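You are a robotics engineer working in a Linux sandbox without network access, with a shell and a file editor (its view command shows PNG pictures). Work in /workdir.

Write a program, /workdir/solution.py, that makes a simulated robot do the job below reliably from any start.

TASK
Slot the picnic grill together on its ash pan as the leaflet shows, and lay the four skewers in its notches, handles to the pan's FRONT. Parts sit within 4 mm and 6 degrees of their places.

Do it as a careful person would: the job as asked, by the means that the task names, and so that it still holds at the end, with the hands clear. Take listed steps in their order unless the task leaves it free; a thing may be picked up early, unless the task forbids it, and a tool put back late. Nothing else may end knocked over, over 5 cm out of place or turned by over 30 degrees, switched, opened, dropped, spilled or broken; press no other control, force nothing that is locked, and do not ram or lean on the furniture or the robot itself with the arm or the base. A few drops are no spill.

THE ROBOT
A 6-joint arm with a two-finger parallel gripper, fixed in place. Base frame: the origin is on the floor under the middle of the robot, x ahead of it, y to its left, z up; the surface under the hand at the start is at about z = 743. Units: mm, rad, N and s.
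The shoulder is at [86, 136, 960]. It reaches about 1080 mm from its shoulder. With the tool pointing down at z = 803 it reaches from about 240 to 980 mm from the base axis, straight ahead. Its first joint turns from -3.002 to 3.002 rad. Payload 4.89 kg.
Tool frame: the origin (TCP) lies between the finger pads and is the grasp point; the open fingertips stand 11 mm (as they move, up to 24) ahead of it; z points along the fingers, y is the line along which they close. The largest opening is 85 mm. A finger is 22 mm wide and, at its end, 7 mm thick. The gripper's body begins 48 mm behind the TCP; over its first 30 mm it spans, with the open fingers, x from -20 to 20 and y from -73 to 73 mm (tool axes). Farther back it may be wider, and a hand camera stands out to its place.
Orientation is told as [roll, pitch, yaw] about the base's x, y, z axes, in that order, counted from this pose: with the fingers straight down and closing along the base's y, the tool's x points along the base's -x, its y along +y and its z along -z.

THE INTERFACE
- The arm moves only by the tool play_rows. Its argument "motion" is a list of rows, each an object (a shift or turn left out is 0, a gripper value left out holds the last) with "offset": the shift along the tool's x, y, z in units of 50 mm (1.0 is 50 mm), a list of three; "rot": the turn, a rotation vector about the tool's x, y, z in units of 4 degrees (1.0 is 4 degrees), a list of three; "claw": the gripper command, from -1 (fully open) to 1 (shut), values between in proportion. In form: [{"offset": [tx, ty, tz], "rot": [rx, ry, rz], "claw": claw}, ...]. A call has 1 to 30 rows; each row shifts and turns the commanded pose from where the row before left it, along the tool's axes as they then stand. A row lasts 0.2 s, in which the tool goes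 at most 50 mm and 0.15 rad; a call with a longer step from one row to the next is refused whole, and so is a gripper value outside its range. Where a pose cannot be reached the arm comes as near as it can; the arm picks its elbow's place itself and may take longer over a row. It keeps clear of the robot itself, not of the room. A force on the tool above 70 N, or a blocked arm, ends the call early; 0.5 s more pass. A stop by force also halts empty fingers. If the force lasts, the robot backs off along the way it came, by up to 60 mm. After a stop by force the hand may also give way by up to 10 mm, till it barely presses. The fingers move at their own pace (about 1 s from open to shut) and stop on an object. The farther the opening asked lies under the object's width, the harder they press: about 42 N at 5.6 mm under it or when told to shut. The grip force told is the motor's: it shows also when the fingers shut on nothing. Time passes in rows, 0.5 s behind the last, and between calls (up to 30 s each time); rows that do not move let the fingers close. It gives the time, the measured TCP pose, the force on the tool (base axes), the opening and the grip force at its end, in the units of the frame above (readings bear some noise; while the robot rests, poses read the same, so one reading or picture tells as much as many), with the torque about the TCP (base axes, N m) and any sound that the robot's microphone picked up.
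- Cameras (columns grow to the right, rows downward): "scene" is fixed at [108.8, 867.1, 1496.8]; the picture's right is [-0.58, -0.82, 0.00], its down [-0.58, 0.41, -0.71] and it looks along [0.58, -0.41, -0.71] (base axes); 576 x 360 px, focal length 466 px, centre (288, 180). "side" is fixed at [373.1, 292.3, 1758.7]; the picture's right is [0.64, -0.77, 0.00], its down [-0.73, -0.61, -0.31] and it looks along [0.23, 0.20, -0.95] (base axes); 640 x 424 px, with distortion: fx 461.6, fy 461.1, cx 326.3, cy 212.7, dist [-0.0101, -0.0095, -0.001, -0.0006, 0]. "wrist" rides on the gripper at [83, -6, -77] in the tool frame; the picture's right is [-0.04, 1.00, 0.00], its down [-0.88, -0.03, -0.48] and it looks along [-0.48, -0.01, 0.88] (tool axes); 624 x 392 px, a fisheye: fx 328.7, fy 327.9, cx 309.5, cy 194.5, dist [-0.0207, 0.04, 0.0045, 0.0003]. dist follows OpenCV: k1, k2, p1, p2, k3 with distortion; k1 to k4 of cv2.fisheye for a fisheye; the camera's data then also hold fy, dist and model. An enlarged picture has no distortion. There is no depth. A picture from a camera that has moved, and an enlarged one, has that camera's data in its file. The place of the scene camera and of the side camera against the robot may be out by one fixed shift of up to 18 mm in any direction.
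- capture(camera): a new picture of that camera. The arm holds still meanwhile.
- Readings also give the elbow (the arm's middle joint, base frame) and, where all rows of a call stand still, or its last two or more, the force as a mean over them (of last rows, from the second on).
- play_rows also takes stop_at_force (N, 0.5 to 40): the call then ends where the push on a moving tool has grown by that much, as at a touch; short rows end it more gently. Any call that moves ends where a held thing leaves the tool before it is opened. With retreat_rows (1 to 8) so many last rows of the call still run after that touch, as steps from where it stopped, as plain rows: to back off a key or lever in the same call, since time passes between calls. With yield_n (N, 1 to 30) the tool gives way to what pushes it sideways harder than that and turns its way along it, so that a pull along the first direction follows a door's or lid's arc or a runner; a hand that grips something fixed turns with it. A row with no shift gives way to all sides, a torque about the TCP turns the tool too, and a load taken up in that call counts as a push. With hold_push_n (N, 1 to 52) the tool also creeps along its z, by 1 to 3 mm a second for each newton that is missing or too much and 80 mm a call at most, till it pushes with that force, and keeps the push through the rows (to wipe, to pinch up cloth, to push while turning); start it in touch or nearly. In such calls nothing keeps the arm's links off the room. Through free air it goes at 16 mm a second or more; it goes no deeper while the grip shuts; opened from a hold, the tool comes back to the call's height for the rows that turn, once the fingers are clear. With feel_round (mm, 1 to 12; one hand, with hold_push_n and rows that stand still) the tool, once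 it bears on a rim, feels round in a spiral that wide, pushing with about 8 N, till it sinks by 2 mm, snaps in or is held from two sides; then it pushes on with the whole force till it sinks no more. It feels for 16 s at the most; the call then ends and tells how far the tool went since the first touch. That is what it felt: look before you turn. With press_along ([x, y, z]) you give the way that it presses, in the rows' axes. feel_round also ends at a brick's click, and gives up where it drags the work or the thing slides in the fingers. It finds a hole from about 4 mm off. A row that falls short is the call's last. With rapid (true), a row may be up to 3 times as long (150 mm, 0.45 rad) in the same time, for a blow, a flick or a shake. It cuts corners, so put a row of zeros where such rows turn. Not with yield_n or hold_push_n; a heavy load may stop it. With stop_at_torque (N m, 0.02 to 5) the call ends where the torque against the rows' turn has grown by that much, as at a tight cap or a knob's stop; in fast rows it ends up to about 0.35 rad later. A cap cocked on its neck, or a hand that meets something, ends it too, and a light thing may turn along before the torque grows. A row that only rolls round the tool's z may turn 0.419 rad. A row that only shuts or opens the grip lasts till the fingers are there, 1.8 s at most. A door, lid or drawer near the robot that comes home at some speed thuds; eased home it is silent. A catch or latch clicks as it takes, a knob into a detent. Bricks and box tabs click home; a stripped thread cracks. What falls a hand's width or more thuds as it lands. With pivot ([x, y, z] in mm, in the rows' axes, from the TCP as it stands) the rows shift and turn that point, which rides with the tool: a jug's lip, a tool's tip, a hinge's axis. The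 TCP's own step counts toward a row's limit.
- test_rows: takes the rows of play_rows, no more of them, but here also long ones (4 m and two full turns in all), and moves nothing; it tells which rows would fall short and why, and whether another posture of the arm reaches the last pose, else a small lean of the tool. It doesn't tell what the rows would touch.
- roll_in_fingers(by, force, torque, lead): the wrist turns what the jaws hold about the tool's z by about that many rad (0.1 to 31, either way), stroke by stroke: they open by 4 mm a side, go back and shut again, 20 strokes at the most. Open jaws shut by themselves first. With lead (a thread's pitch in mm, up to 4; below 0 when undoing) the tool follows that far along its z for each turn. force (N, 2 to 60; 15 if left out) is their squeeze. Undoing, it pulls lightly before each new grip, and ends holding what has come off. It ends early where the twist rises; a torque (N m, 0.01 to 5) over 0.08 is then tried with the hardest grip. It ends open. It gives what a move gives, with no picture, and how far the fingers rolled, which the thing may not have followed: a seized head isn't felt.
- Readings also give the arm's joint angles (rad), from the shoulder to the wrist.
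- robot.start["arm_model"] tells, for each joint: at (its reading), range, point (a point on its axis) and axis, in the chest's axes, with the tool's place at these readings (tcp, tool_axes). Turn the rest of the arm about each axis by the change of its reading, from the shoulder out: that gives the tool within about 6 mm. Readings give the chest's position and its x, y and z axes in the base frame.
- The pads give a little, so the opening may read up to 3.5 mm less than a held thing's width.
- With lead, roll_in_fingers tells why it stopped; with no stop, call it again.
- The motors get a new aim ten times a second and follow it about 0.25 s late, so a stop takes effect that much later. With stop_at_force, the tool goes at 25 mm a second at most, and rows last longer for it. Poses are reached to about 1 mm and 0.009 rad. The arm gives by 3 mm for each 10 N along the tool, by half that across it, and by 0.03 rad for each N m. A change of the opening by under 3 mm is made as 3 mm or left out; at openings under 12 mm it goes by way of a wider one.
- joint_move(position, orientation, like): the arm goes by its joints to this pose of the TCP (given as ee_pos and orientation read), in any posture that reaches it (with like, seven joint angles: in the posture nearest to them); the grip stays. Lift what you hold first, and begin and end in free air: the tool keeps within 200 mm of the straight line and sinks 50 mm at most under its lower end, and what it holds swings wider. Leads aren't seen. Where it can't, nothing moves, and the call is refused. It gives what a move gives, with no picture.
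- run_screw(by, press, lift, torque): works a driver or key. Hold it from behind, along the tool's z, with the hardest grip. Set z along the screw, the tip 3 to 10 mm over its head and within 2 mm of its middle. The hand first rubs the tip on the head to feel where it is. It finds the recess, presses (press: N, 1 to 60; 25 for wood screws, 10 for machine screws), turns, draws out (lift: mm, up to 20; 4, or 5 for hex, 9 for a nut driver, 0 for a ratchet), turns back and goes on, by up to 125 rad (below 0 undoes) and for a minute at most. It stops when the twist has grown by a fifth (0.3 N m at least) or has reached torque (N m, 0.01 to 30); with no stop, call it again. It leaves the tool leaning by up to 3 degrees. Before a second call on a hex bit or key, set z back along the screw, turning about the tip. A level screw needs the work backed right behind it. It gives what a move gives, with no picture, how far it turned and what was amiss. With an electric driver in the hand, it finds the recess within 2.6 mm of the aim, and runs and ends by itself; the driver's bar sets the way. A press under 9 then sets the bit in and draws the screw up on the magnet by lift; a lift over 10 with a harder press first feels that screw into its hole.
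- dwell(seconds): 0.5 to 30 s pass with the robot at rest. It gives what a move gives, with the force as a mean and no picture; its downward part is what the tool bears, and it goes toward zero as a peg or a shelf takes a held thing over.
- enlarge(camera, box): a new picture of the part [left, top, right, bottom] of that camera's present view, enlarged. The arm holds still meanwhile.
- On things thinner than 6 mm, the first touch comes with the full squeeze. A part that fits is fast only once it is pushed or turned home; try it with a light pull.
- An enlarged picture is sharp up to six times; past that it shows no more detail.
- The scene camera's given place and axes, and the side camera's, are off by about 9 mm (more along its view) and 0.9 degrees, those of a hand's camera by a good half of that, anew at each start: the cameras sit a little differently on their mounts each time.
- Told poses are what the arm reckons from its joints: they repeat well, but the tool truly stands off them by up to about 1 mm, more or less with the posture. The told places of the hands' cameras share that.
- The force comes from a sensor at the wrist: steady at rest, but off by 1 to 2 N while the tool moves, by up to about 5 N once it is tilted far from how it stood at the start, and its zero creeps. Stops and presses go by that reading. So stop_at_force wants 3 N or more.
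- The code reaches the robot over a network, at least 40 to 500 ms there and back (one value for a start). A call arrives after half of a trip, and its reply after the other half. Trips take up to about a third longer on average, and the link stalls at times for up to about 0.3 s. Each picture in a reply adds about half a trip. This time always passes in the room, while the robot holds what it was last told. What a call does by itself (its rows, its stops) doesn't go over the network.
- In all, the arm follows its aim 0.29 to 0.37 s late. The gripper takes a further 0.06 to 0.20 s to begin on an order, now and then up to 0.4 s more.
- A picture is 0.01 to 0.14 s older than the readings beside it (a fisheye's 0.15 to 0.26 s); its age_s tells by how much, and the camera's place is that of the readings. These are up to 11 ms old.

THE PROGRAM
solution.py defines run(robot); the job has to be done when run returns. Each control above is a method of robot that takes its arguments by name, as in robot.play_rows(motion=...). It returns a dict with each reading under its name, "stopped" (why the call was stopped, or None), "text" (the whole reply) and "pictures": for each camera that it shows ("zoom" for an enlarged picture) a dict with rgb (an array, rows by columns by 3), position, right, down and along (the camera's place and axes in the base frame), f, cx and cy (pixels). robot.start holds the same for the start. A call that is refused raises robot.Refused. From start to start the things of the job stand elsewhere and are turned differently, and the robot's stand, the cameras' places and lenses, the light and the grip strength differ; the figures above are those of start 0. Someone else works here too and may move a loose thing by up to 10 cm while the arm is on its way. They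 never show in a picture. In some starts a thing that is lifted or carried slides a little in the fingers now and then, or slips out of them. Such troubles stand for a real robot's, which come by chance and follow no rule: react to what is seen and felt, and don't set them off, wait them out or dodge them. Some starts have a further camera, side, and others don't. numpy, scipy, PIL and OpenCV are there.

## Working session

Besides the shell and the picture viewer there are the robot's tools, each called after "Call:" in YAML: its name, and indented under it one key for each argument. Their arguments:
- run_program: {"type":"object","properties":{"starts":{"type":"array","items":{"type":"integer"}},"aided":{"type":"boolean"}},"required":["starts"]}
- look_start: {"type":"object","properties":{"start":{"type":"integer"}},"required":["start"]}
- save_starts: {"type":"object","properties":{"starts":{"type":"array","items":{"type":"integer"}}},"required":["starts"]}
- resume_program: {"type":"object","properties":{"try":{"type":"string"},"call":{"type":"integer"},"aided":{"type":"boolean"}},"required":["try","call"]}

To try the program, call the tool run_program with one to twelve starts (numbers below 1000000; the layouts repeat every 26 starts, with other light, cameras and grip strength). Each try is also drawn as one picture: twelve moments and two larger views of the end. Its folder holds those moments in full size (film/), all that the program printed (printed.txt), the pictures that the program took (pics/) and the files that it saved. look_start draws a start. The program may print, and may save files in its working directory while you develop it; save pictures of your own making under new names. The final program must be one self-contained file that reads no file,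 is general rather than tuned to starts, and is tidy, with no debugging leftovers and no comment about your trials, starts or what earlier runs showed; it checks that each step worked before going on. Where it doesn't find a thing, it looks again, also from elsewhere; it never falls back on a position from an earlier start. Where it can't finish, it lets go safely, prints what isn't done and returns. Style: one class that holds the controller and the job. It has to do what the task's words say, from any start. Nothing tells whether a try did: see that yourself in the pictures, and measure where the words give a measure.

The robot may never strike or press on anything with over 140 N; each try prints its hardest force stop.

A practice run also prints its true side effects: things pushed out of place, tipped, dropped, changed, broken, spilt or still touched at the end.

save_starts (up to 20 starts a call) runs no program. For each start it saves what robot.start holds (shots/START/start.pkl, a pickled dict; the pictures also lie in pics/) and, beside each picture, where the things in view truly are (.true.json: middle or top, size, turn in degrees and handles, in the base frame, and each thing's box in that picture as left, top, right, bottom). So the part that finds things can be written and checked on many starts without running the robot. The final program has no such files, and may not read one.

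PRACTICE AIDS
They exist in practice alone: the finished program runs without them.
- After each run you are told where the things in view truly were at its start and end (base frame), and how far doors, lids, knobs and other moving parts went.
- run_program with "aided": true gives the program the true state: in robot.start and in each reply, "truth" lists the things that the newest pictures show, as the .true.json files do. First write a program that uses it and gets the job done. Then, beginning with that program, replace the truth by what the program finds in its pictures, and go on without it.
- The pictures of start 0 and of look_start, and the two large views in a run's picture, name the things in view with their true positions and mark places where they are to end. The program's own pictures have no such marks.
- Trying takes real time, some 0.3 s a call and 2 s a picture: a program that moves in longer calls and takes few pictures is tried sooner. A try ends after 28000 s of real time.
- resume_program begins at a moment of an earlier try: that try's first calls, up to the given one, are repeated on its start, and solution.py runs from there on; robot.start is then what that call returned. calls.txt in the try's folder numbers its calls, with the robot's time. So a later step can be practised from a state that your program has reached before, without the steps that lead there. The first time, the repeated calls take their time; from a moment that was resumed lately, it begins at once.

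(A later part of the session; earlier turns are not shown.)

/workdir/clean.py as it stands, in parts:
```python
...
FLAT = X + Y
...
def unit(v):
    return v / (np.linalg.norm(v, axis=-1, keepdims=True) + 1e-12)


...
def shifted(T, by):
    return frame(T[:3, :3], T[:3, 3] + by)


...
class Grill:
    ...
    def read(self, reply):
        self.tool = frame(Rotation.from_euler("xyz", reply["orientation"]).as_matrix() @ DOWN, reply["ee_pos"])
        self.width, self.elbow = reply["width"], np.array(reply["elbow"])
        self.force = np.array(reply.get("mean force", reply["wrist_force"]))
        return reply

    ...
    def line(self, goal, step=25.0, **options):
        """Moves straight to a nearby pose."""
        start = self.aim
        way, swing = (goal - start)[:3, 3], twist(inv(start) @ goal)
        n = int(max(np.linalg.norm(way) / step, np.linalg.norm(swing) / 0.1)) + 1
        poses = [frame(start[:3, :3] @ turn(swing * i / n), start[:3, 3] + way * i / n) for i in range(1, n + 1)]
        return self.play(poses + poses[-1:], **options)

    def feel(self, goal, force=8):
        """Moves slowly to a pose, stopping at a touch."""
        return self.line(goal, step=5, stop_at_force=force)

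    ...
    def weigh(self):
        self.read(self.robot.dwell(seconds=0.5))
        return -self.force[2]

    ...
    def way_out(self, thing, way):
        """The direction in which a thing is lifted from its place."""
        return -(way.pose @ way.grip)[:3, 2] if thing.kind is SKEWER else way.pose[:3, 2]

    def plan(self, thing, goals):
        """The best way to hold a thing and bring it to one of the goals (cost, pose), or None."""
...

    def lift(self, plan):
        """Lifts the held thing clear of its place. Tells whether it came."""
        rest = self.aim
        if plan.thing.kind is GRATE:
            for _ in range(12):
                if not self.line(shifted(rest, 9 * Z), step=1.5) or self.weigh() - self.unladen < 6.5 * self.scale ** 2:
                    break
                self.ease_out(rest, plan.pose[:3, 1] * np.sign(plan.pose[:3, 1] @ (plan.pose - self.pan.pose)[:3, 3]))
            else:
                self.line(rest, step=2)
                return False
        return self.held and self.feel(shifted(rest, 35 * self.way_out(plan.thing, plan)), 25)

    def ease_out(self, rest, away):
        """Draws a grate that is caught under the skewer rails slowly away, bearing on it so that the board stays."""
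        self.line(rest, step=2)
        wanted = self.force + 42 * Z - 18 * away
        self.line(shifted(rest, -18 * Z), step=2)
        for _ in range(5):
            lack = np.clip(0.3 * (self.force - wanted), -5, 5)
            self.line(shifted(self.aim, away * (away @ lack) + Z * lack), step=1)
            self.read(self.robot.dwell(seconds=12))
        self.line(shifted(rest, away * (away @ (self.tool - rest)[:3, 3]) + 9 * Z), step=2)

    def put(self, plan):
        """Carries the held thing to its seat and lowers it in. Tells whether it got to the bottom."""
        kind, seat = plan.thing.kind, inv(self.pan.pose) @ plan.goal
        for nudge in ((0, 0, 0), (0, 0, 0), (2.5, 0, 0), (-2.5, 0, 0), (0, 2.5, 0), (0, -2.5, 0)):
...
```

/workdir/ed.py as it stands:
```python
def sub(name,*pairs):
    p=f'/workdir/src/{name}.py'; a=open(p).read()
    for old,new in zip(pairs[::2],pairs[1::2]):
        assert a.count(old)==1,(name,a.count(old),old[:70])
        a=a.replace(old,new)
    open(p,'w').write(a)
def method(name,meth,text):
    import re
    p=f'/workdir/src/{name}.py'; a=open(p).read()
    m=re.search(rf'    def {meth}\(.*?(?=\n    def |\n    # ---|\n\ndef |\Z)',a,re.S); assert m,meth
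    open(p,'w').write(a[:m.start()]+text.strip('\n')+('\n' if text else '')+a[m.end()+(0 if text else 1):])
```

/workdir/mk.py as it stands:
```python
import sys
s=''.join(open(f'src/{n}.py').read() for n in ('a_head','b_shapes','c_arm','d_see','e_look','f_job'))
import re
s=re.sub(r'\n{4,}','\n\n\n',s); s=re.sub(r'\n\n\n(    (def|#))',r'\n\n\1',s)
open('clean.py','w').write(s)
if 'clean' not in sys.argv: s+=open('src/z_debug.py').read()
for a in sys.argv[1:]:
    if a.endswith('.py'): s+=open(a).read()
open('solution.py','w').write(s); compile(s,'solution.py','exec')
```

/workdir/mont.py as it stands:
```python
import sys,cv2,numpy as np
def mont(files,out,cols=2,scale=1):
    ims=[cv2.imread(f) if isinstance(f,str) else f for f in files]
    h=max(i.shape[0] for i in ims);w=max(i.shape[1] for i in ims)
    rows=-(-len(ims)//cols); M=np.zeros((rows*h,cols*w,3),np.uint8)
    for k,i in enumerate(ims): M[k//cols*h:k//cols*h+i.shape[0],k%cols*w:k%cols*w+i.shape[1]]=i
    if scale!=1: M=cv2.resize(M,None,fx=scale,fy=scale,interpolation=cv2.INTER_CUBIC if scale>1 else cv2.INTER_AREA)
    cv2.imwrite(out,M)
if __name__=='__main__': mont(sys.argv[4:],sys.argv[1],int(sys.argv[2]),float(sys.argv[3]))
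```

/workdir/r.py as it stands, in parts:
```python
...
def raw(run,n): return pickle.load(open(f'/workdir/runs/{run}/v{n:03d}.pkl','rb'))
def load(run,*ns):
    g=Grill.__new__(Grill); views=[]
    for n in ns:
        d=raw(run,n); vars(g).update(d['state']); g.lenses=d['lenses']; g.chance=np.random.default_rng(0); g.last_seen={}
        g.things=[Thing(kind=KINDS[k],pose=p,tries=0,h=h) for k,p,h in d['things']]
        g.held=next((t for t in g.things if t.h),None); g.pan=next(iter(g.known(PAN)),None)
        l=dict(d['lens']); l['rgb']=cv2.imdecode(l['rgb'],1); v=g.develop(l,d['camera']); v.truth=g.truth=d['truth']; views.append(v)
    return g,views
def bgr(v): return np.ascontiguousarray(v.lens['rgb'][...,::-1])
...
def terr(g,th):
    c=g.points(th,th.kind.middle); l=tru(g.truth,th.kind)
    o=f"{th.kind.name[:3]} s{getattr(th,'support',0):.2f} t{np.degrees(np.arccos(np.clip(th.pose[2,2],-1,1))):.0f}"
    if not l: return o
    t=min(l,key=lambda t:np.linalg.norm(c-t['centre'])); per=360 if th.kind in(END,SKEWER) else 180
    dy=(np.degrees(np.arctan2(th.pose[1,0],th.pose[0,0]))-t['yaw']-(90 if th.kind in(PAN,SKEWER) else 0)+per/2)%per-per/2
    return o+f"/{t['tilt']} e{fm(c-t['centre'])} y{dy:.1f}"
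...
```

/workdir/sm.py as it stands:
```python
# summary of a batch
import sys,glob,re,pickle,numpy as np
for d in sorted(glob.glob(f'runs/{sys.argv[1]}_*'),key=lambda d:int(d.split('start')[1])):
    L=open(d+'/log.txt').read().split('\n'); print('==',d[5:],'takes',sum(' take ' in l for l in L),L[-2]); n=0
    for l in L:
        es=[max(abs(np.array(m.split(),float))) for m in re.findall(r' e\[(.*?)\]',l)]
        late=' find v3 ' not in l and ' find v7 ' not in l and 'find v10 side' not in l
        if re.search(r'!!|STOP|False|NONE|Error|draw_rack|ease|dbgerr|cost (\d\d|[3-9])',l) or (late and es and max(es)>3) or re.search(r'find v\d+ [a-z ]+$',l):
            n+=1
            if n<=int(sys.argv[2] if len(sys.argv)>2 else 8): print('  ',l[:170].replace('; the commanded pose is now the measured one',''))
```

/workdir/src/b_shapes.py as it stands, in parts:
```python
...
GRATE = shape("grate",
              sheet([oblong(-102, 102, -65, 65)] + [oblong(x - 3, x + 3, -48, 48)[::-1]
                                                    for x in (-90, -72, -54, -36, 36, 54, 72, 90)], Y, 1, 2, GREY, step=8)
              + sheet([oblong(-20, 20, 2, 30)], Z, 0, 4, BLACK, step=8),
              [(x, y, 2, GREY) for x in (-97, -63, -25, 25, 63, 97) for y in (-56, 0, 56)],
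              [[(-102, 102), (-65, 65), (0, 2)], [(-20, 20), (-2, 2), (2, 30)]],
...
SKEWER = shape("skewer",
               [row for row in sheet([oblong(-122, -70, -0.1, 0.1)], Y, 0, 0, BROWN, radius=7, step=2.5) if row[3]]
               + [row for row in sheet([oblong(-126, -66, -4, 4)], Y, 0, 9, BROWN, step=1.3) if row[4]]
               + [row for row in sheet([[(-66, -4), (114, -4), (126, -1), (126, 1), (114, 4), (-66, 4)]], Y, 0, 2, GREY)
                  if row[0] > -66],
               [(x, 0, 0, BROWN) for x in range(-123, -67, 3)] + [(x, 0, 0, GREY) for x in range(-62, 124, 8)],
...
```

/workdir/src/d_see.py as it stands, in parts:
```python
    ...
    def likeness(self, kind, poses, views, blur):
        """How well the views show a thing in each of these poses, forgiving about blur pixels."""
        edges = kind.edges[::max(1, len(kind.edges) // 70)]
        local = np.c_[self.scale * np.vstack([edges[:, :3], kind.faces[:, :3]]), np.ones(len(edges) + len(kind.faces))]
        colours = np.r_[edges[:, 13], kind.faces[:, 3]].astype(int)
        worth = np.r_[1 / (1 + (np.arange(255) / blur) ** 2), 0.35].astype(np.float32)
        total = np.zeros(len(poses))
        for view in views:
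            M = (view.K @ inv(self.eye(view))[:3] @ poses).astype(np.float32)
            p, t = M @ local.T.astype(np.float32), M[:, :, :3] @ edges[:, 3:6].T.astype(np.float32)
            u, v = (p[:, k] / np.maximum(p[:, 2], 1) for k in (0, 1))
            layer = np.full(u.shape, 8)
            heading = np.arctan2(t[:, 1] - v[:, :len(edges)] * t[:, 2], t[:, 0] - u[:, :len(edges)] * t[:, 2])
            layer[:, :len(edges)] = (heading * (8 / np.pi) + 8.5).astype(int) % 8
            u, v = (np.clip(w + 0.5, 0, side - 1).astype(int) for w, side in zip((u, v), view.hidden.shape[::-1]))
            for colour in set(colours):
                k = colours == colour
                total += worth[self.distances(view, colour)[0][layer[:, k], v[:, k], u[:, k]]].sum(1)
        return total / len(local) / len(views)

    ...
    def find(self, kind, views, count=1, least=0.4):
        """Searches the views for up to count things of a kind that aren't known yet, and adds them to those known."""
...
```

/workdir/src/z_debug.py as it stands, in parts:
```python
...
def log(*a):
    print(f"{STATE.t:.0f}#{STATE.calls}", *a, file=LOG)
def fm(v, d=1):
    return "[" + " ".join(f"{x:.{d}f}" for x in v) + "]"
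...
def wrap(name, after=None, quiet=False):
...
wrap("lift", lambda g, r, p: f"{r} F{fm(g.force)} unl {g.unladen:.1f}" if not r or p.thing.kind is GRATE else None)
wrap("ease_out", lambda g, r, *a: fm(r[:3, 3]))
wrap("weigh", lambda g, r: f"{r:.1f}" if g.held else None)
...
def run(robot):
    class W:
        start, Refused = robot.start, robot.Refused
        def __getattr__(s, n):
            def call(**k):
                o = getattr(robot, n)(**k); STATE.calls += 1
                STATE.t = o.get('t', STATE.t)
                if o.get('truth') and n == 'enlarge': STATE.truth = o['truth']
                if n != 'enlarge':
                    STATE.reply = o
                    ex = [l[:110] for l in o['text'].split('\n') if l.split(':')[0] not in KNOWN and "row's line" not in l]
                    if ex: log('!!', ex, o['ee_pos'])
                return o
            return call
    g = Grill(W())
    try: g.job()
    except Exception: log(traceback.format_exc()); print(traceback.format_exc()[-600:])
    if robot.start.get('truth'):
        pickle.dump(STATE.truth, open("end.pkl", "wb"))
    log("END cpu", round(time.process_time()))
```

```bash
cd /workdir && python3 sm.py 015 10; free -m; df -h /workdir | tail -1
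```

```text
== 015_start26 takes 13 2406#710 END cpu 88
   143#60 take end plate True cost 6.5 G[30 0 119] z[-0.78 0.00 -0.62] open 32 spare 8 off[-0.3 -0.0 -0.1] w2.0 g16.9 F[1.3 -1.3 -0.4] 
   212#88 take end plate True cost 3.1 G[10 0 98] z[-0.18 0.00 -0.98] open 66 spare 9 off[-0.3 0.7 0.3] w2.0 g17.1 F[0.4 -1.2 0.6] 
   236#93 !! ['heard: thud', 'stopped in row 17: the held thing left the tool'] [679.1, 556.9, 1000.2]
   236#93 travel STOP [-9 3 0] F[-0.1 -0.6 0.1] 
   236#93 put False left[-6.3 -5.6 156.9] F[-0.1 -0.6 0.1] held False 
   240#95 !! ['out of reach, approached as far as the arm can: row 2 (row 2: joint 3 at its end (1 is at the shoulder); short'] [679.9, 556.2, 1008.6]
   258#106 find v35 end plate  
   415#168 feel STOP [0 0 11] F[1.0 -1.8 -2.1] M[0.33, 0.12, 0.08] 
   610#232 ease_out dbgerr TypeError("'NoneType' object is not subscriptable") 
   693#247 ease_out dbgerr TypeError("'NoneType' object is not subscriptable") 
== 015_start27 takes 0 74#32 find v13 end plate end s0.65 t1/1 e[0.7 -0.3 -0.4] y0.2; end s0.72 t1/1 e[0.7 -0.2 -0.2] y0.2 
== 015_start29 takes 0 72#32 find v13 end plate end s0.64 t2/1 e[0.5 -0.4 -1.8] y0.3; end s0.68 t2/1 e[1.1 0.4 -1.8] y0.4 
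== 015_start30 takes 10 2084#558 END cpu 69
   574#193 ease_out dbgerr TypeError("'NoneType' object is not subscriptable") 
   661#208 ease_out dbgerr TypeError("'NoneType' object is not subscriptable") 
   749#223 ease_out dbgerr TypeError("'NoneType' object is not subscriptable") 
   837#238 ease_out dbgerr TypeError("'NoneType' object is not subscriptable") 
   925#253 ease_out dbgerr TypeError("'NoneType' object is not subscriptable") 
   1014#268 ease_out dbgerr TypeError("'NoneType' object is not subscriptable") 
   1102#283 ease_out dbgerr TypeError("'NoneType' object is not subscriptable") 
   1191#298 ease_out dbgerr TypeError("'NoneType' object is not subscriptable") 
   1280#313 ease_out dbgerr TypeError("'NoneType' object is not subscriptable") 
   1369#328 ease_out dbgerr TypeError("'NoneType' object is not subscriptable") 
== 015_start33 takes 0 55#26 find v10 side plate sid s0.63 t0/0 e[0.2 0.1 -1.7] y0.4 
== 015_start38 takes 0 66#32 find v13 end plate end s0.69 t6/6 e[-0.7 -0.1 -1.1] y0.2; end s0.51 t2/2 e[0.1 -0.6 -0.9] y0.3 
== 015_start40 takes 9 676#310 END cpu 54
   139#60 take end plate True cost 16.3 G[-50 0 116] z[0.66 0.00 -0.75] open 37 spare 2 off[-1.2 -2.0 -2.5] w2.9 g37.5 F[3.2 4.5 1.6] 
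== 015_start43 takes 9 884#313 END cpu 64
== 015_start45 takes 9 856#304 END cpu 58
   699#242 check_grip v59 ske s0.54 t0/2 e[-0.2 0.4 3.1] y-0.0 G[-87.0 0.0 14.5] z[0.00 0.00 -1.00] 
== 015_start49 takes 0 66#32 find v13 side plate sid s0.67 t0/0 e[-0.8 0.8 -0.8] y-0.3; sid s0.66 t0/0 e[-0.4 0.5 -0.7] y-0.3 
== 015_start50 takes 10 812#335 END cpu 61
   158#60 take end plate True cost 3.9 G[-20 0 116] z[0.78 0.00 -0.62] open 28 spare 6 off[1.1 0.3 1.0] w1.9 g23.8 F[0.3 -0.7 -1.2] 
   383#148 check_grip v41 sid s0.67 t15/14 e[0.6 0.1 3.4] y0.0 G[1.3 0.0 45.7] z[0.18 0.00 -0.98] 
   396#153 feel STOP [-1 -1 13] F[0.2 0.0 -1.8] M[0.06, -0.01, -0.03] 
   406#158 check_grip v42 sid s0.71 t14/14 e[0.8 0.1 3.3] y0.1 G[1.2 0.0 50.3] z[0.19 0.00 -0.98] 
   556#221 check_grip v54 ske s0.40 t0/0 e[0.4 0.5 3.2] y-0.2 G[-87.2 0.0 12.9] z[0.00 0.00 -1.00] 
   614#247 check_grip v60 ske s0.45 t0/0 e[0.4 -0.3 3.1] y0.5 G[-87.7 -2.0 12.5] z[0.00 0.16 -0.99] 
   667#270 !! ['stopped in row 14: the held thing left the tool'] [569.5, 127.5, 893.5]
   667#270 travel STOP [55 -270 -46] F[-0.5 0.0 0.1] 
   667#270 put False left[55.2 -269.8 8.7] F[-0.5 0.0 0.1] held False 
   724#294 take skewer True cost 3.8 G[-87 -6 19] z[0.00 0.31 -0.95] open 28 spare 90 off[0.2 -0.5 1.0] w14.4 g28.8 F[-0.2 0.3 0.7] 
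== 015_start51 takes 9 1429#422 END cpu 60
   611#199 ease_out dbgerr TypeError("'NoneType' object is not subscriptable") 
   700#214 ease_out dbgerr TypeError("'NoneType' object is not subscriptable") 
   790#229 ease_out dbgerr TypeError("'NoneType' object is not subscriptable") 
   879#244 ease_out dbgerr TypeError("'NoneType' object is not subscriptable") 
   969#259 ease_out dbgerr TypeError("'NoneType' object is not subscriptable") 
   1059#274 ease_out dbgerr TypeError("'NoneType' object is not subscriptable") 
               total        used        free      shared  buff/cache   available
Mem:            3984         356        3422          13         429        3627
Swap:              0           0           0
/dev/vda        252G  4.3G   77G   6% /
```

```bash
cd /workdir && ls runs/015_start27 | head -30; ls runs/015_start43 | grep -v '^v0'; cat runs/015_start27/printed.txt; tail -3 runs/015_start27/calls.txt; dmesg 2>/dev/null | tail -5; cat /sys/fs/cgroup/memory.events 2>/dev/null; cat /sys/fs/cgroup/memory.max 2>/dev/null
```

```text
calls.txt
film
film.png
log.txt
pics
printed.txt
solution.py
v001.pkl
v002.pkl
v003.pkl
v004.pkl
v005.pkl
v006.pkl
v007.pkl
v008.pkl
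v009.pkl
v010.pkl
v011.pkl
v012.pkl
v013.pkl
v014.pkl
v015.pkl
v016.pkl
calls.txt
end.pkl
film
film.png
log.txt
pics
printed.txt
solution.py
36 89.7 s enlarge
37 93.4 s play_rows
38 93.6 s enlarge
```

```bash
cd /workdir && cut -c1-200 runs/015_start26/log.txt | grep -v "confirm.*ash" | head -90; cat runs/015_start26/printed.txt | cut -c1-400
```

```text
10#6 find v3 grate gra s0.74 t5/1 e[-6.8 -0.1 5.6] y0.5 
36#19 find v7 grate gra s0.86 t1/1 e[-7.2 -0.3 16.6] y0.7 
36#19 find v7 grate gra s0.84 t2/1 e[0.7 6.7 6.0] y0.4 
36#19 find v7 grate gra s0.87 t1/1 e[2.7 -0.5 7.9] y0.7 
36#19 find v7 grate gra s0.81 t2/1 e[-6.6 0.2 6.9] y0.4 
36#19 calibrate True scale 1.048 table 741.6 gra s0.85 t1/1 e[0.1 -0.1 -0.8] y0.5[(1.048, 743.0)] 
36#19 find v7 ash pan ash s0.48 t0/0 e[0.4 0.5 -1.6] y-0.3 
59#26 find v10 ash pan ash s0.60 t0/0 e[-0.1 0.2 -1.6] y-0.3 
59#26 find v10 side plate sid s0.63 t1/0 e[-0.6 0.5 -2.6] y-0.1 
74#32 find v13 side plate sid s0.67 t0/0 e[0.1 0.4 -1.4] y0.5; sid s0.66 t0/0 e[-0.1 0.1 -1.2] y-0.2 
74#32 find v13 end plate end s0.62 t5/5 e[-0.6 0.8 -1.6] y0.6; end s0.78 t5/5 e[-0.7 0.2 -0.8] y0.6 
94#38 find v16 skewer ske s0.72 t0/0 e[-0.4 0.6 0.1] y0.5; ske s0.71 t0/0 e[-0.4 -0.0 0.2] y0.4; ske s0.64 t0/0 e[-0.4 0.4 0.2] y0.5; ske s0.63 t1/2 e[0.0 -0.5 0.1] y-0.0 cpu11
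110#41 find_front v17 [0.99 0.15 -0.00] [691.9 452.2 741.5] 
115#46 enlist v20 scene True [-5.0 -1.5 10.7] [-0.3 0.3 -1.0] 
115#49 enlist v23 side True [6.4 2.4 3.1] [-0.2 0.3 -0.3] 
124#53 confirm v25 True end s0.79 t5/5 e[0.1 0.4 -0.0] y0.6  
143#60 take end plate True cost 6.5 G[30 0 119] z[-0.78 0.00 -0.62] open 32 spare 8 off[-0.3 -0.0 -0.1] w2.0 g16.9 F[1.3 -1.3 -0.4] 
159#65 check_grip v26 end s0.81 t1/1 e[0.5 -0.3 -0.6] y0.5 G[30.1 0.0 121.6] z[-0.80 0.00 -0.60] 
166#68 put True left[0.5 -0.1 0.8] F[1.2 -1.9 -1.6] held True 
180#76 confirm v28 True end s0.64 t0/0 e[-0.5 0.0 -0.3] y-0.2 seat[0.1 0.0 0.9] a0.4 
190#80 confirm v30 True end s0.80 t5/5 e[-0.7 1.0 0.4] y0.6  
212#88 take end plate True cost 3.1 G[10 0 98] z[-0.18 0.00 -0.98] open 66 spare 9 off[-0.3 0.7 0.3] w2.0 g17.1 F[0.4 -1.2 0.6] 
236#93 !! ['heard: thud', 'stopped in row 17: the held thing left the tool; the commanded pose is now the measured one'] [679.1, 556.9, 1000.2]
236#93 travel STOP [-9 3 0] F[-0.1 -0.6 0.1] 
236#93 check_grip v30 lost 
236#93 put False left[-6.3 -5.6 156.9] F[-0.1 -0.6 0.1] held False 
240#95 !! ['out of reach, approached as far as the arm can: row 2 (row 2: joint 3 at its end (1 is at the shoulder); short'] [679.9, 556.2, 1008.6]
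247#100 confirm v32 True end s0.62 t1/1 e[-0.4 0.5 -0.2] y-0.2 seat[0.8 0.2 0.9] a0.6 
258#106 find v35 end plate  
273#112 find v38 end plate end s0.66 t9/9 e[-0.6 -0.1 -1.8] y0.7 
284#116 confirm v40 True end s0.76 t9/9 e[-0.8 -0.1 -1.3] y0.6 seat[-2.9 -0.4 11.4] a9.2 
298#123 take end plate True cost 0.3 G[0 0 98] z[0.18 0.00 -0.98] open 25 spare 77 off[0.8 1.1 0.7] w2.0 g16.3 F[0.3 -1.8 -0.1] 
319#130 check_grip v41 end s0.84 t14/14 e[-0.1 0.7 -0.4] y-0.4 G[-0.2 0.0 97.4] z[0.18 0.00 -0.98] 
333#135 put True left[-0.0 -0.0 -0.7] F[0.8 -0.6 -1.6] held True 
346#143 confirm v43 True end s0.64 t1/1 e[-0.2 0.0 -0.8] y-0.2 seat[0.4 0.2 0.3] a0.6 
346#143 confirm v43 True end s0.62 t1/0 e[-0.5 0.3 -2.0] y-0.3 seat[0.2 0.2 -1.0] a0.8 
357#147 confirm v45 True sid s0.67 t0/0 e[0.1 -0.1 -2.1] y-0.1  
380#155 take side plate True cost 0.5 G[0 0 45] z[0.35 0.00 -0.94] open 22 spare 38 off[-0.3 -0.2 -0.1] w2.0 g16.8 F[-0.3 -1.3 0.1] 
405#163 check_grip v46 sid s0.69 t14/14 e[-0.2 -0.2 0.3] y0.4 G[-0.4 0.0 45.4] z[0.35 0.00 -0.94] 
415#168 feel STOP [0 0 11] F[1.0 -1.8 -2.1] M[0.33, 0.12, 0.08] 
415#168 put True left[0.2 0.5 5.7] F[1.0 -1.8 -2.1] held True 
431#176 confirm v48 True sid s0.77 t0/0 e[-0.4 0.6 -0.7] y-0.5 seat[0.3 0.5 0.0] a0.3 
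440#180 confirm v50 True sid s0.72 t0/0 e[-0.3 0.1 -2.0] y0.6  
457#187 take side plate True cost 0.2 G[0 0 45] z[0.18 0.00 -0.98] open 22 spare 76 off[-0.3 -1.1 -1.3] w2.0 g16.5 F[1.0 -0.4 0.3] 
471#192 check_grip v51 sid s0.61 t29/28 e[0.1 -0.4 -0.1] y0.1 G[0.7 0.0 63.9] z[0.17 0.00 -0.99] 
483#198 put True left[0.2 0.9 0.5] F[1.0 -1.8 -2.7] held True 
496#206 confirm v53 True sid s0.66 t0/0 e[0.0 0.1 -0.2] y0.5 seat[0.2 0.6 0.5] a0.1 
496#206 confirm v53 True sid s0.74 t0/0 e[-0.2 0.1 -1.0] y-0.5 seat[-0.1 0.5 -0.2] a0.4 
505#210 confirm v55 True gra s0.90 t1/1 e[-0.5 -0.2 -0.7] y0.4  
526#217 take grate True cost 0.2 G[0 0 29] z[0.00 0.00 -1.00] open 24 spare 105 off[-0.1 0.4 -1.5] w4.0 g19.3 F[0.8 -0.6 0.1] 
530#219 weigh 9.9 
610#232 ease_out dbgerr TypeError("'NoneType' object is not subscriptable") 
613#234 weigh 10.8 
693#247 ease_out dbgerr TypeError("'NoneType' object is not subscriptable") 
697#249 weigh 10.4 
776#262 ease_out dbgerr TypeError("'NoneType' object is not subscriptable") 
780#264 weigh 10.6 
859#277 ease_out dbgerr TypeError("'NoneType' object is not subscriptable") 
863#279 weigh 10.7 
942#292 ease_out dbgerr TypeError("'NoneType' object is not subscriptable") 
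946#294 weigh 10.9 
1026#307 ease_out dbgerr TypeError("'NoneType' object is not subscriptable") 
1030#309 weigh 10.7 
1110#322 ease_out dbgerr TypeError("'NoneType' object is not subscriptable") 
1115#324 weigh 10.9 
1195#337 ease_out dbgerr TypeError("'NoneType' object is not subscriptable") 
1199#339 weigh 11.2 
1280#352 ease_out dbgerr TypeError("'NoneType' object is not subscriptable") 
1285#354 weigh 11.2 
1365#367 ease_out dbgerr TypeError("'NoneType' object is not subscriptable") 
1370#369 weigh 9.8 
1449#382 ease_out dbgerr TypeError("'NoneType' object is not subscriptable") 
1454#384 weigh 10.9 
1533#397 ease_out dbgerr TypeError("'NoneType' object is not subscriptable") 
1536#398 lift False F[1.7 -8.5 -8.9] unl 0.1 
1566#410 confirm v59 True gra s0.91 t2/1 e[-0.4 -0.3 -1.2] y0.1  
1587#417 take grate True cost 0.2 G[0 0 29] z[0.00 0.00 -1.00] open 24 spare 98 off[-0.0 0.3 -0.3] w4.0 g18.9 F[1.2 -1.4 -0.9] 
1590#419 weigh 11.0 
1670#432 ease_out dbgerr TypeError("'NoneType' object is not subscriptable") 
1674#434 weigh 9.6 
1753#447 ease_out dbgerr TypeError("'NoneType' object is not subscriptable") 
1756#449 weigh 9.1 
1836#462 ease_out dbgerr TypeError("'NoneType' object is not subscriptable") 
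1838#464 weigh 10.2 
1882#472 !! ['stopped: the force on the tool passed its limit at 70 N (the readings are from after the stop); the commanded '] [706.7, 57.8, 778.1]
1915#477 ease_out dbgerr TypeError("'NoneType' object is not subscriptable") 
1918#479 weigh 5.9 
1920#480 lift True F[0.5 -1.2 -5.1] unl 1.1 
1923#481 !! ['heard: thud', 'stopped in row 12: the held thing left the tool; the commanded pose is now the measured one'] [705.8, 67.1, 890.7]
1923#481 travel STOP [14 -391 -48] F[0.8 -0.9 -1.2] 
The grill is built and the four skewers lie in its notches.
```

```bash
cd /workdir && grep -n "weigh\|lift\|take grate" runs/015_start30/log.txt runs/015_start51/log.txt | cut -c1-170; cat > t9.py <<'E'
from r import *
import resource,tracemalloc
print(resource.getrusage(0).ru_maxrss/1e3)
g,v=load('015_start27',14,15,16); print([x.lens['rgb'].shape for x in v]); print(resource.getrusage(0).ru_maxrss/1e3)
tracemalloc.start(); t=time.time(); r=g.find(SKEWER,v,4,0.52); print([terr(g,t) for t in r],time.time()-t,tracemalloc.get_traced_memory())
print(resource.getrusage(0).ru_maxrss/1e3)
E
python3 t9.py
```

```text
runs/015_start30/log.txt:43:486#178 take grate True cost 0.2 G[0 0 29] z[0.00 0.00 -1.00] open 24 spare 106 off[-1.5 -0.6 -0.3] w4.3 g19.0 F[-0.2 1.6 0.2] 
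runs/015_start30/log.txt:44:490#180 weigh 10.2 
runs/015_start30/log.txt:46:578#195 weigh 11.1 
runs/015_start30/log.txt:48:665#210 weigh 11.4 
runs/015_start30/log.txt:50:753#225 weigh 11.2 
runs/015_start30/log.txt:52:841#240 weigh 11.5 
runs/015_start30/log.txt:54:930#255 weigh 11.5 
runs/015_start30/log.txt:56:1018#270 weigh 11.7 
runs/015_start30/log.txt:58:1107#285 weigh 11.7 
runs/015_start30/log.txt:60:1196#300 weigh 11.7 
runs/015_start30/log.txt:62:1285#315 weigh 11.3 
runs/015_start30/log.txt:64:1374#330 weigh 11.6 
runs/015_start30/log.txt:66:1463#345 weigh 11.4 
runs/015_start30/log.txt:68:1550#359 lift False F[0.2 0.1 -10.9] unl 0.1 
runs/015_start30/log.txt:71:1603#379 take grate True cost 0.2 G[0 0 29] z[0.00 0.00 -1.00] open 24 spare 104 off[-1.3 -1.1 -1.5] w4.3 g19.2 F[0.2 -1.0 0.1] 
runs/015_start30/log.txt:72:1607#381 weigh 10.4 
runs/015_start30/log.txt:74:1698#396 weigh 4.7 
runs/015_start30/log.txt:75:1701#397 lift True F[0.5 0.7 -5.5] unl 0.3 
runs/015_start51/log.txt:43:521#184 take grate True cost 0.2 G[0 0 29] z[0.00 0.00 -1.00] open 24 spare 107 off[-1.5 -0.2 1.2] w3.9 g24.5 F[-0.4 -0.3 0.7] 
runs/015_start51/log.txt:44:526#186 weigh 10.1 
runs/015_start51/log.txt:46:615#201 weigh 9.9 
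runs/015_start51/log.txt:48:704#216 weigh 10.3 
runs/015_start51/log.txt:50:794#231 weigh 10.0 
runs/015_start51/log.txt:52:884#246 weigh 10.5 
runs/015_start51/log.txt:54:974#261 weigh 10.6 
runs/015_start51/log.txt:56:1064#276 weigh 3.4 
runs/015_start51/log.txt:57:1067#277 lift True F[-0.9 0.4 -4.3] unl -0.5 
85.508
[(624, 624, 3), (624, 624, 3), (624, 624, 3)]
152.524
['ske s0.79 t0/0 e[0.1 -0.9 0.4] y0.8', 'ske s0.77 t0/0 e[0.5 -0.3 0.4] y0.0', 'ske s0.75 t0/0 e[0.8 -0.4 0.4] y0.0', 'ske s0.70 t0/0 e[1.0 -0.6 0.4] y0.2'] 14.954897403717041 (23729378, 383930951)
534.688
```

```bash
cd /workdir && python3 - <<'E'
from r import *
ims=[]
for run,n in (('015_start26',5),('015_start26',7),('015_start30',5),('015_start30',7),('015_start51',5),('015_start51',7)):
    g,(v,)=load(run,n); ims.append(bgr(v))
mont(ims,'pics/a.png',3,0.8)
for run in ('015_start26','015_start30','015_start51'):
    d=raw(run,4)
    for t in d['truth']:
        if 'grate' in t['name'] or 'board' in t['name'] or 'rack' in t['name']: print(run,{k:v for k,v in t.items() if k not in('box','boxes')})
E
cut -c1-200 runs/015_start26/log.txt | sed -n '96,112p'
```

```text
015_start26 {'name': 'fire grate', 'centre': [700.0, 70.0, 767.0], 'size': [214.0, 137.0, 31.0], 'yaw': 5.0, 'tilt': 1, 'foot_top_z': [750.0, 784.0]}
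015_start26 {'name': 'skewer board', 'centre': [694.0, 134.0, 754.0], 'size': [261.0, 322.0, 22.0], 'yaw': -85.0, 'tilt': 0, 'foot_top_z': [743.0, 764.0]}
015_start30 {'name': 'fire grate', 'centre': [648.0, -62.0, 757.0], 'size': [218.0, 139.0, 32.0], 'yaw': -4.0, 'tilt': 1, 'foot_top_z': [739.0, 774.0]}
015_start30 {'name': 'skewer board', 'centre': [654.0, 4.0, 743.0], 'size': [269.0, 289.0, 22.0], 'yaw': -94.0, 'tilt': 0, 'foot_top_z': [731.0, 754.0]}
015_start51 {'name': 'fire grate', 'centre': [557.0, -45.0, 758.0], 'size': [212.0, 135.0, 31.0], 'yaw': 1.0, 'tilt': 1, 'foot_top_z': [740.0, 775.0]}
015_start51 {'name': 'skewer board', 'centre': [555.0, 20.0, 744.0], 'size': [264.0, 290.0, 23.0], 'yaw': -89.0, 'tilt': 0, 'foot_top_z': [732.0, 755.0]}
1923#481 travel STOP [14 -391 -48] F[0.8 -0.9 -1.2] 
1923#481 put False left[14.1 -390.5 57.4] F[0.8 -0.9 -1.2] held False 
1939#488 confirm v61 True ash s0.48 t0/0 e[-0.4 0.5 -1.0] y0.2  
1950#494 find v64 grate gra s0.88 t6/6 e[0.0 -0.2 0.5] y0.0 
1960#498 confirm v66 True gra s0.93 t6/6 e[0.1 0.1 0.1] y-0.0  
1982#506 take grate True cost 0.3 G[0 0 29] z[0.00 0.00 -1.00] open 24 spare 70 off[0.1 0.5 1.1] w4.0 g19.1 F[1.2 -1.1 -0.9] 
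1985#508 weigh 5.9 
1987#509 lift True F[1.2 -1.8 -6.1] unl 0.8 
2005#516 check_grip v68 gra s0.80 t14/14 e[0.7 -1.0 -0.3] y-0.5 G[-0.3 0.0 29.0] z[0.00 0.00 -1.00] 
2017#521 put True left[0.1 -0.3 -0.5] F[-0.2 -1.7 1.6] held True 
2032#529 confirm v70 True ash s0.50 t0/0 e[-0.6 0.5 -1.0] y0.3  
2032#529 confirm v70 True gra s0.78 t1/0 e[-2.0 -0.6 0.2] y0.2 seat[-1.0 1.3 0.6] a0.7 
2040#533 confirm v72 False ske s0.00 t1/2 e[18.0 -35.5 0.1] y16.0  
2048#537 confirm v74 True ash s0.52 t0/0 e[-0.4 0.7 -1.0] y0.2  
2058#543 find v77 skewer ske s0.66 t0/0 e[0.3 0.4 -0.1] y0.5 
2070#547 confirm v79 True ske s0.79 t1/0 e[-0.6 0.3 -0.6] y0.4  
2087#554 take skewer True cost 9.5 G[-89 0 13] z[0.00 0.00 -1.00] open 28 spare 210 off[0.1 -0.4 0.2] w14.4 g21.7 F[1.3 -0.5 -0.3] 
```

View /workdir/pics/a.png

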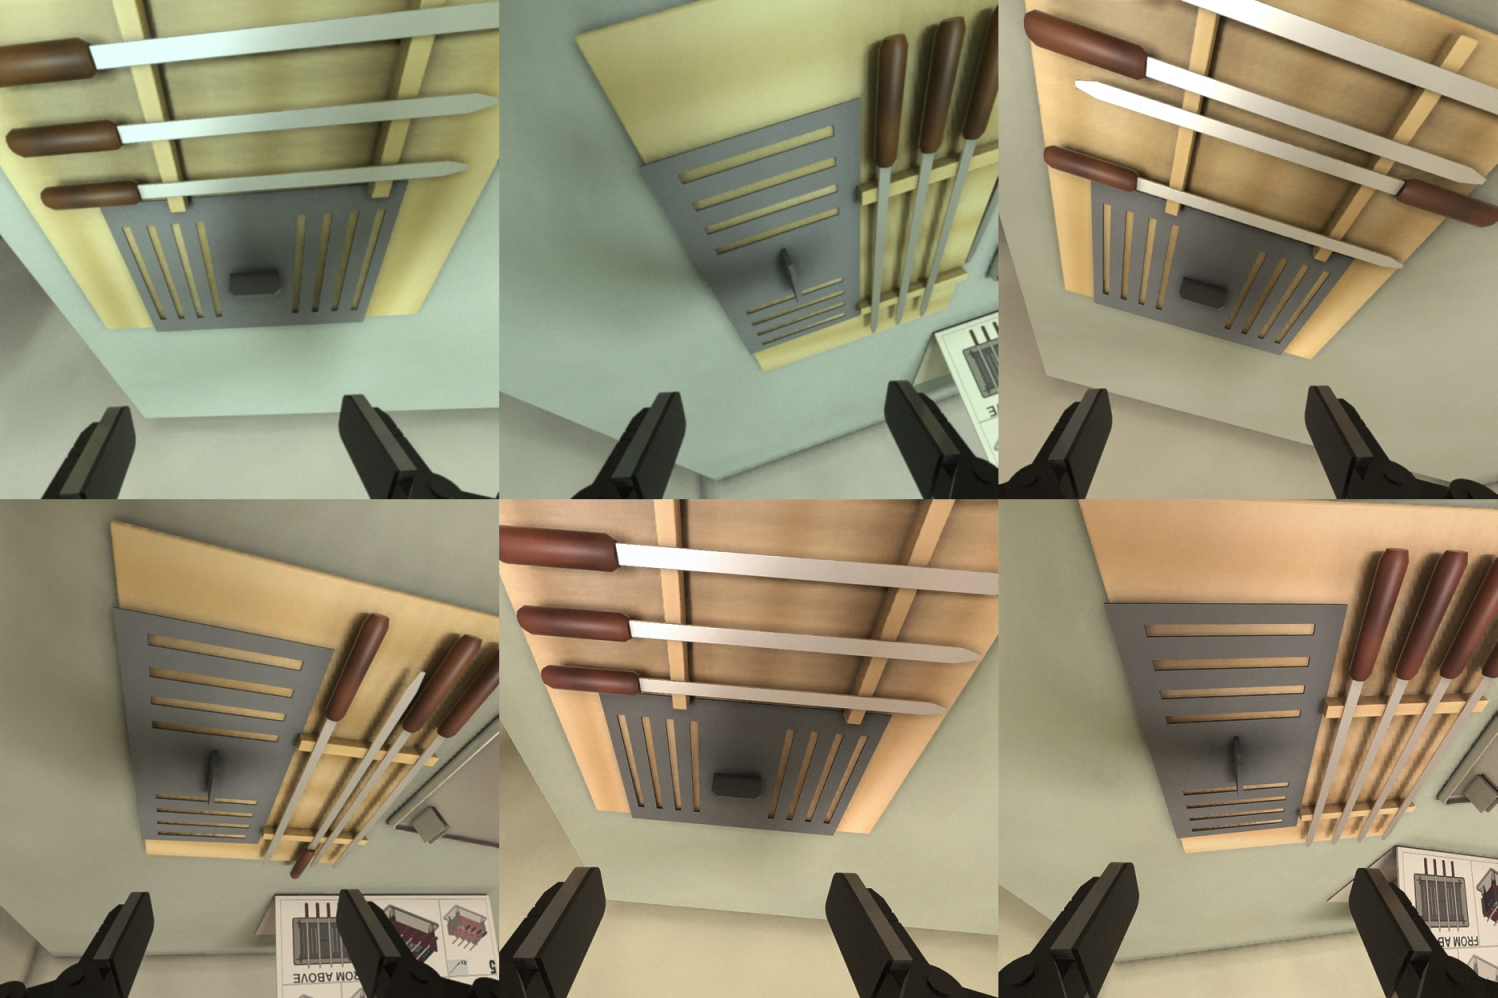

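```bash
cd /workdir && cat > fin.py <<'E'
# true seat errors at the end of aided runs
import sys,glob,pickle,numpy as np,os
EXP={'end':[(0,y,64) for y in(98.5,-98.5)],'side':[(x,0,89) for x in(68,-68)],'grate':[(0,0,74)],'flat skewer':[(-22,y,116) for y in(72,24,-24,-72)]}
def errs(T):
    pan=[t for t in T if 'ash' in t['name']][0]; s=pan['size'][0]/270; a=np.radians((pan['yaw']+90+90)%180-90)
    R=np.array([[np.cos(a),-np.sin(a),0],[np.sin(a),np.cos(a),0],[0,0,1]]); o=np.r_[pan['centre'][:2],pan['foot_top_z'][0]]; out=[]
    for k,v in EXP.items():
        for t in T:
            if k in t['name'] and 'rack' not in t['name']:
                p=(np.array(t['centre'])-o)@R; e=min((p-s*np.array(q) for q in v),key=np.linalg.norm); out.append((k[-3:],e))
    return out
if __name__=='__main__':
  for d in sorted(glob.glob(f'runs/{sys.argv[1]}_*'),key=lambda d:int(d.split('start')[1])):
    if os.path.exists(d+'/end.pkl'):
        try: o=errs(pickle.load(open(d+'/end.pkl','rb')))
        except IndexError: print(d[5:],'no pan'); continue
        print(d[5:],len(o),'max %.1f'%max([np.linalg.norm(e) for k,e in o]+[0]),' '.join(k+str(np.round(e,1).tolist()).replace(' ','') for k,e in o if np.linalg.norm(e)>2))
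E
python3 fin.py 014; python3 fin.py 015; grep "ske\|put" runs/015_start43/log.txt | cut -c1-150 | tail -24
python3 - <<'E'
import pickle
for n in (4,55,57,59,61,64,66,72,77):
    d=pickle.load(open(f'/workdir/runs/015_start26/v{n:03d}.pkl','rb'))
    print(n,d['call'],[(t['name'][-5:],t['centre'][:2],t['yaw']) for t in d['truth'] if 'board' in t['name'] or 'ash' in t['name'] or 'grate' in t['name']])
E
```

```text
014_start2 9 max 1.4 
014_start13 9 max 2.4 wer[2.2,1.0,0.1]
014_start18 9 max 2.0 
014_start22 9 max 1.5 
015_start26 9 max 1.5 
015_start30 9 max 2.7 wer[2.6,0.2,0.7]
015_start40 9 max 1.5 
015_start43 9 max 2.5 wer[2.3,0.9,-0.0]
015_start45 9 max 1.8 
015_start50 9 max 1.8 
015_start51 9 max 1.9 
629#216 check_grip v53 ske s0.67 t14/14 e[-0.1 -0.6 0.9] y0.5 G[-91.2 0.0 13.6] z[0.00 0.00 -1.00] 
642#221 put True left[0.4 -0.0 0.1] F[-0.2 0.4 1.6] held True 
657#228 confirm v55 True ske s0.67 t0/0 e[0.3 0.6 0.3] y-0.3 seat[1.9 0.9 0.3] a0.3 
668#232 confirm v57 True ske s0.68 t0/0 e[-0.6 -0.2 -0.4] y0.2  
689#239 take skewer True cost 0.5 G[-92 0 13] z[0.00 0.00 -1.00] open 20 spare 171 off[-1.1 0.9 1.2] w14.8 g22.1 F[-1.3 0.4 0.4] 
704#245 check_grip v59 ske s0.60 t15/15 e[-0.5 -0.5 1.4] y0.3 G[-91.3 0.0 9.3] z[0.01 0.00 -1.00] 
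717#250 put True left[0.1 0.2 1.0] F[-1.1 -0.3 2.4] held True 
732#257 confirm v61 True ske s0.67 t1/0 e[-0.6 -0.5 1.1] y-0.7 seat[1.1 -0.3 1.1] a0.7 
732#257 confirm v61 True ske s0.68 t0/0 e[-0.2 0.3 0.8] y-0.4 seat[2.0 0.3 0.8] a0.4 
742#261 confirm v63 True ske s0.76 t0/0 e[-0.8 -0.0 0.3] y-0.4  
763#268 take skewer True cost 1.0 G[-92 0 13] z[0.00 0.00 -1.00] open 20 spare 225 off[-0.3 0.1 2.1] w14.8 g22.0 F[-0.8 -0.3 0.7] 
777#274 check_grip v65 ske s0.52 t15/15 e[-0.8 -0.1 1.0] y-0.0 G[-92.1 0.0 9.5] z[0.01 0.00 -1.00] 
790#279 put True left[-0.0 0.4 0.7] F[-1.0 0.9 1.2] held True 
805#286 confirm v67 True ske s0.66 t1/0 e[-0.2 -0.5 0.8] y-0.7 seat[1.1 -0.1 0.8] a0.6 
805#286 confirm v67 True ske s0.74 t0/0 e[0.2 -0.5 0.8] y0.2 seat[0.1 0.1 0.8] a0.3 
805#286 confirm v67 True ske s0.67 t0/0 e[-0.1 0.2 0.5] y-0.3 seat[1.9 0.7 0.5] a0.4 
817#290 confirm v69 True ske s0.63 t0/0 e[1.6 0.3 0.7] y-0.5  
845#298 take skewer True cost 0.1 G[-92 0 13] z[0.00 0.00 -1.00] open 29 spare 221 off[-0.0 0.1 0.0] w14.8 g21.7 F[-0.8 0.5 0.9] 
860#303 check_grip v71 ske s0.66 t0/1 e[0.0 0.6 0.7] y0.7 G[-91.7 0.0 12.9] z[0.00 0.00 -1.00] 
869#306 put True left[0.5 -0.3 0.6] F[-0.5 1.1 0.7] held True 
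884#313 confirm v73 True ske s0.69 t1/0 e[-0.2 -0.4 0.6] y-0.7 seat[1.2 0.2 0.5] a0.6 
884#313 confirm v73 True ske s0.72 t0/0 e[0.1 -0.5 0.6] y0.2 seat[0.0 0.3 0.6] a0.3 
884#313 confirm v73 True ske s0.73 t0/0 e[0.1 -0.7 0.6] y-0.7 seat[2.5 -0.5 0.6] a0.3 
884#313 confirm v73 True ske s0.64 t0/0 e[-0.3 0.3 0.3] y-0.3 seat[1.7 1.0 0.2] a0.4 
4 8 [('h pan', [692.0, 452.0], -81.0), ('grate', [700.0, 70.0], 5.0), ('board', [694.0, 134.0], -85.0)]
55 210 [('h pan', [692.0, 452.0], -82.0), ('grate', [700.0, 70.0], 5.0), ('board', [694.0, 134.0], -85.0)]
57 406 [('h pan', [692.0, 457.0], -82.0), ('grate', [704.0, 60.0], 6.0)]
59 410 [('h pan', [692.0, 457.0], -82.0), ('grate', [704.0, 60.0], 6.0), ('board', [697.0, 150.0], -99.0)]
61 488 [('h pan', [692.0, 464.0], -84.0), ('grate', [705.0, 64.0], 7.0)]
64 494 [('h pan', [692.0, 464.0], -84.0), ('grate', [705.0, 64.0], 7.0), ('board', [696.0, 155.0], -101.0)]
66 498 [('h pan', [692.0, 464.0], -84.0), ('grate', [705.0, 64.0], 7.0), ('board', [696.0, 155.0], -101.0)]
72 533 [('h pan', [692.0, 464.0], -84.0), ('grate', [692.0, 464.0], -84.0), ('board', [696.0, 155.0], -101.0)]
77 543 [('h pan', [692.0, 464.0], -84.0), ('grate', [692.0, 464.0], -84.0), ('board', [696.0, 155.0], -101.0)]
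```

```bash
cd /workdir && cp -r src src_ctx3 && python3 - <<'E'
from ed import *
sub('d_see','''        edges = kind.edges[::max(1, len(kind.edges) // 70)]
''','''        if len(poses) > 1000:
            return np.concatenate([self.likeness(kind, poses[i:i + 1000], views, blur) for i in range(0, len(poses), 1000)])
        edges = kind.edges[::max(1, len(kind.edges) // 70)]
''')
method('f_job','lift','''
    def lift(self, plan):
        """Lifts the held thing clear of its place. Tells whether it came."""
        rest = first = self.aim
        if plan.thing.kind is GRATE:
            away = unit(plan.pose[:3, 1] * FLAT) * np.sign(plan.pose[:3, 1] @ (plan.pose - self.pan.pose)[:3, 3])
            for _ in range(14):
                if not self.line(shifted(rest, 9 * Z), step=1.5) or self.weigh() - self.unladen < 6.5 * self.scale ** 2:
                    break
                self.ease_out(rest, away)
                rest = shifted(first, away * min(18, away @ (self.tool - first)[:3, 3]))
            else:
                self.line(rest, step=2)
                return False
        return self.held and self.feel(shifted(rest, 35 * self.way_out(plan.thing, plan)), 25)
''')
method('f_job','ease_out','''
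    def ease_out(self, rest, away):
        """Draws a grate that is caught under the skewer rails slowly away, bearing on it so that the board stays."""
        self.line(rest, step=2)
        wanted = self.force + 42 * Z - 18 * away
        self.line(shifted(rest, -18 * Z), step=2)
        for seconds in (0.5, 0.5, 0.5, 30, 30, 30, 30, 30):
            lack = np.clip(0.3 * (self.force - wanted), -5, 5)
            if not self.line(shifted(self.aim, away * (away @ lack) + Z * lack), step=1):
                break
            self.read(self.robot.dwell(seconds=seconds))
            if away @ (self.tool - rest)[:3, 3] > 9:
                break
''')
sub('z_debug','wrap("ease_out", lambda g, r, *a: fm(r[:3, 3]))','wrap("ease_out", lambda g, r, rest, away: fm((g.tool - rest)[:3, 3]) + fm(g.force))',
"""                if n != 'enlarge':
""","""                if n == 'dwell' and o['mean force'][2] > 15: log('dwell', o['ee_pos'], o['mean force'])
                if n != 'enlarge':
""", 'log("END cpu", round(time.process_time()))','import resource; log("END cpu", round(time.process_time()), "mem", resource.getrusage(0).ru_maxrss // 1000)')
E
python3 mk.py && python3 t9.py
```

```text
85.36
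[(624, 624, 3), (624, 624, 3), (624, 624, 3)]
152.472
['ske s0.79 t0/0 e[0.1 -0.9 0.4] y0.8', 'ske s0.77 t0/0 e[0.5 -0.3 0.4] y0.0', 'ske s0.75 t0/0 e[0.8 -0.4 0.4] y0.0', 'ske s0.70 t0/0 e[1.0 -0.6 0.4] y0.2'] 18.024701833724976 (23727534, 92139213)
214.616
```

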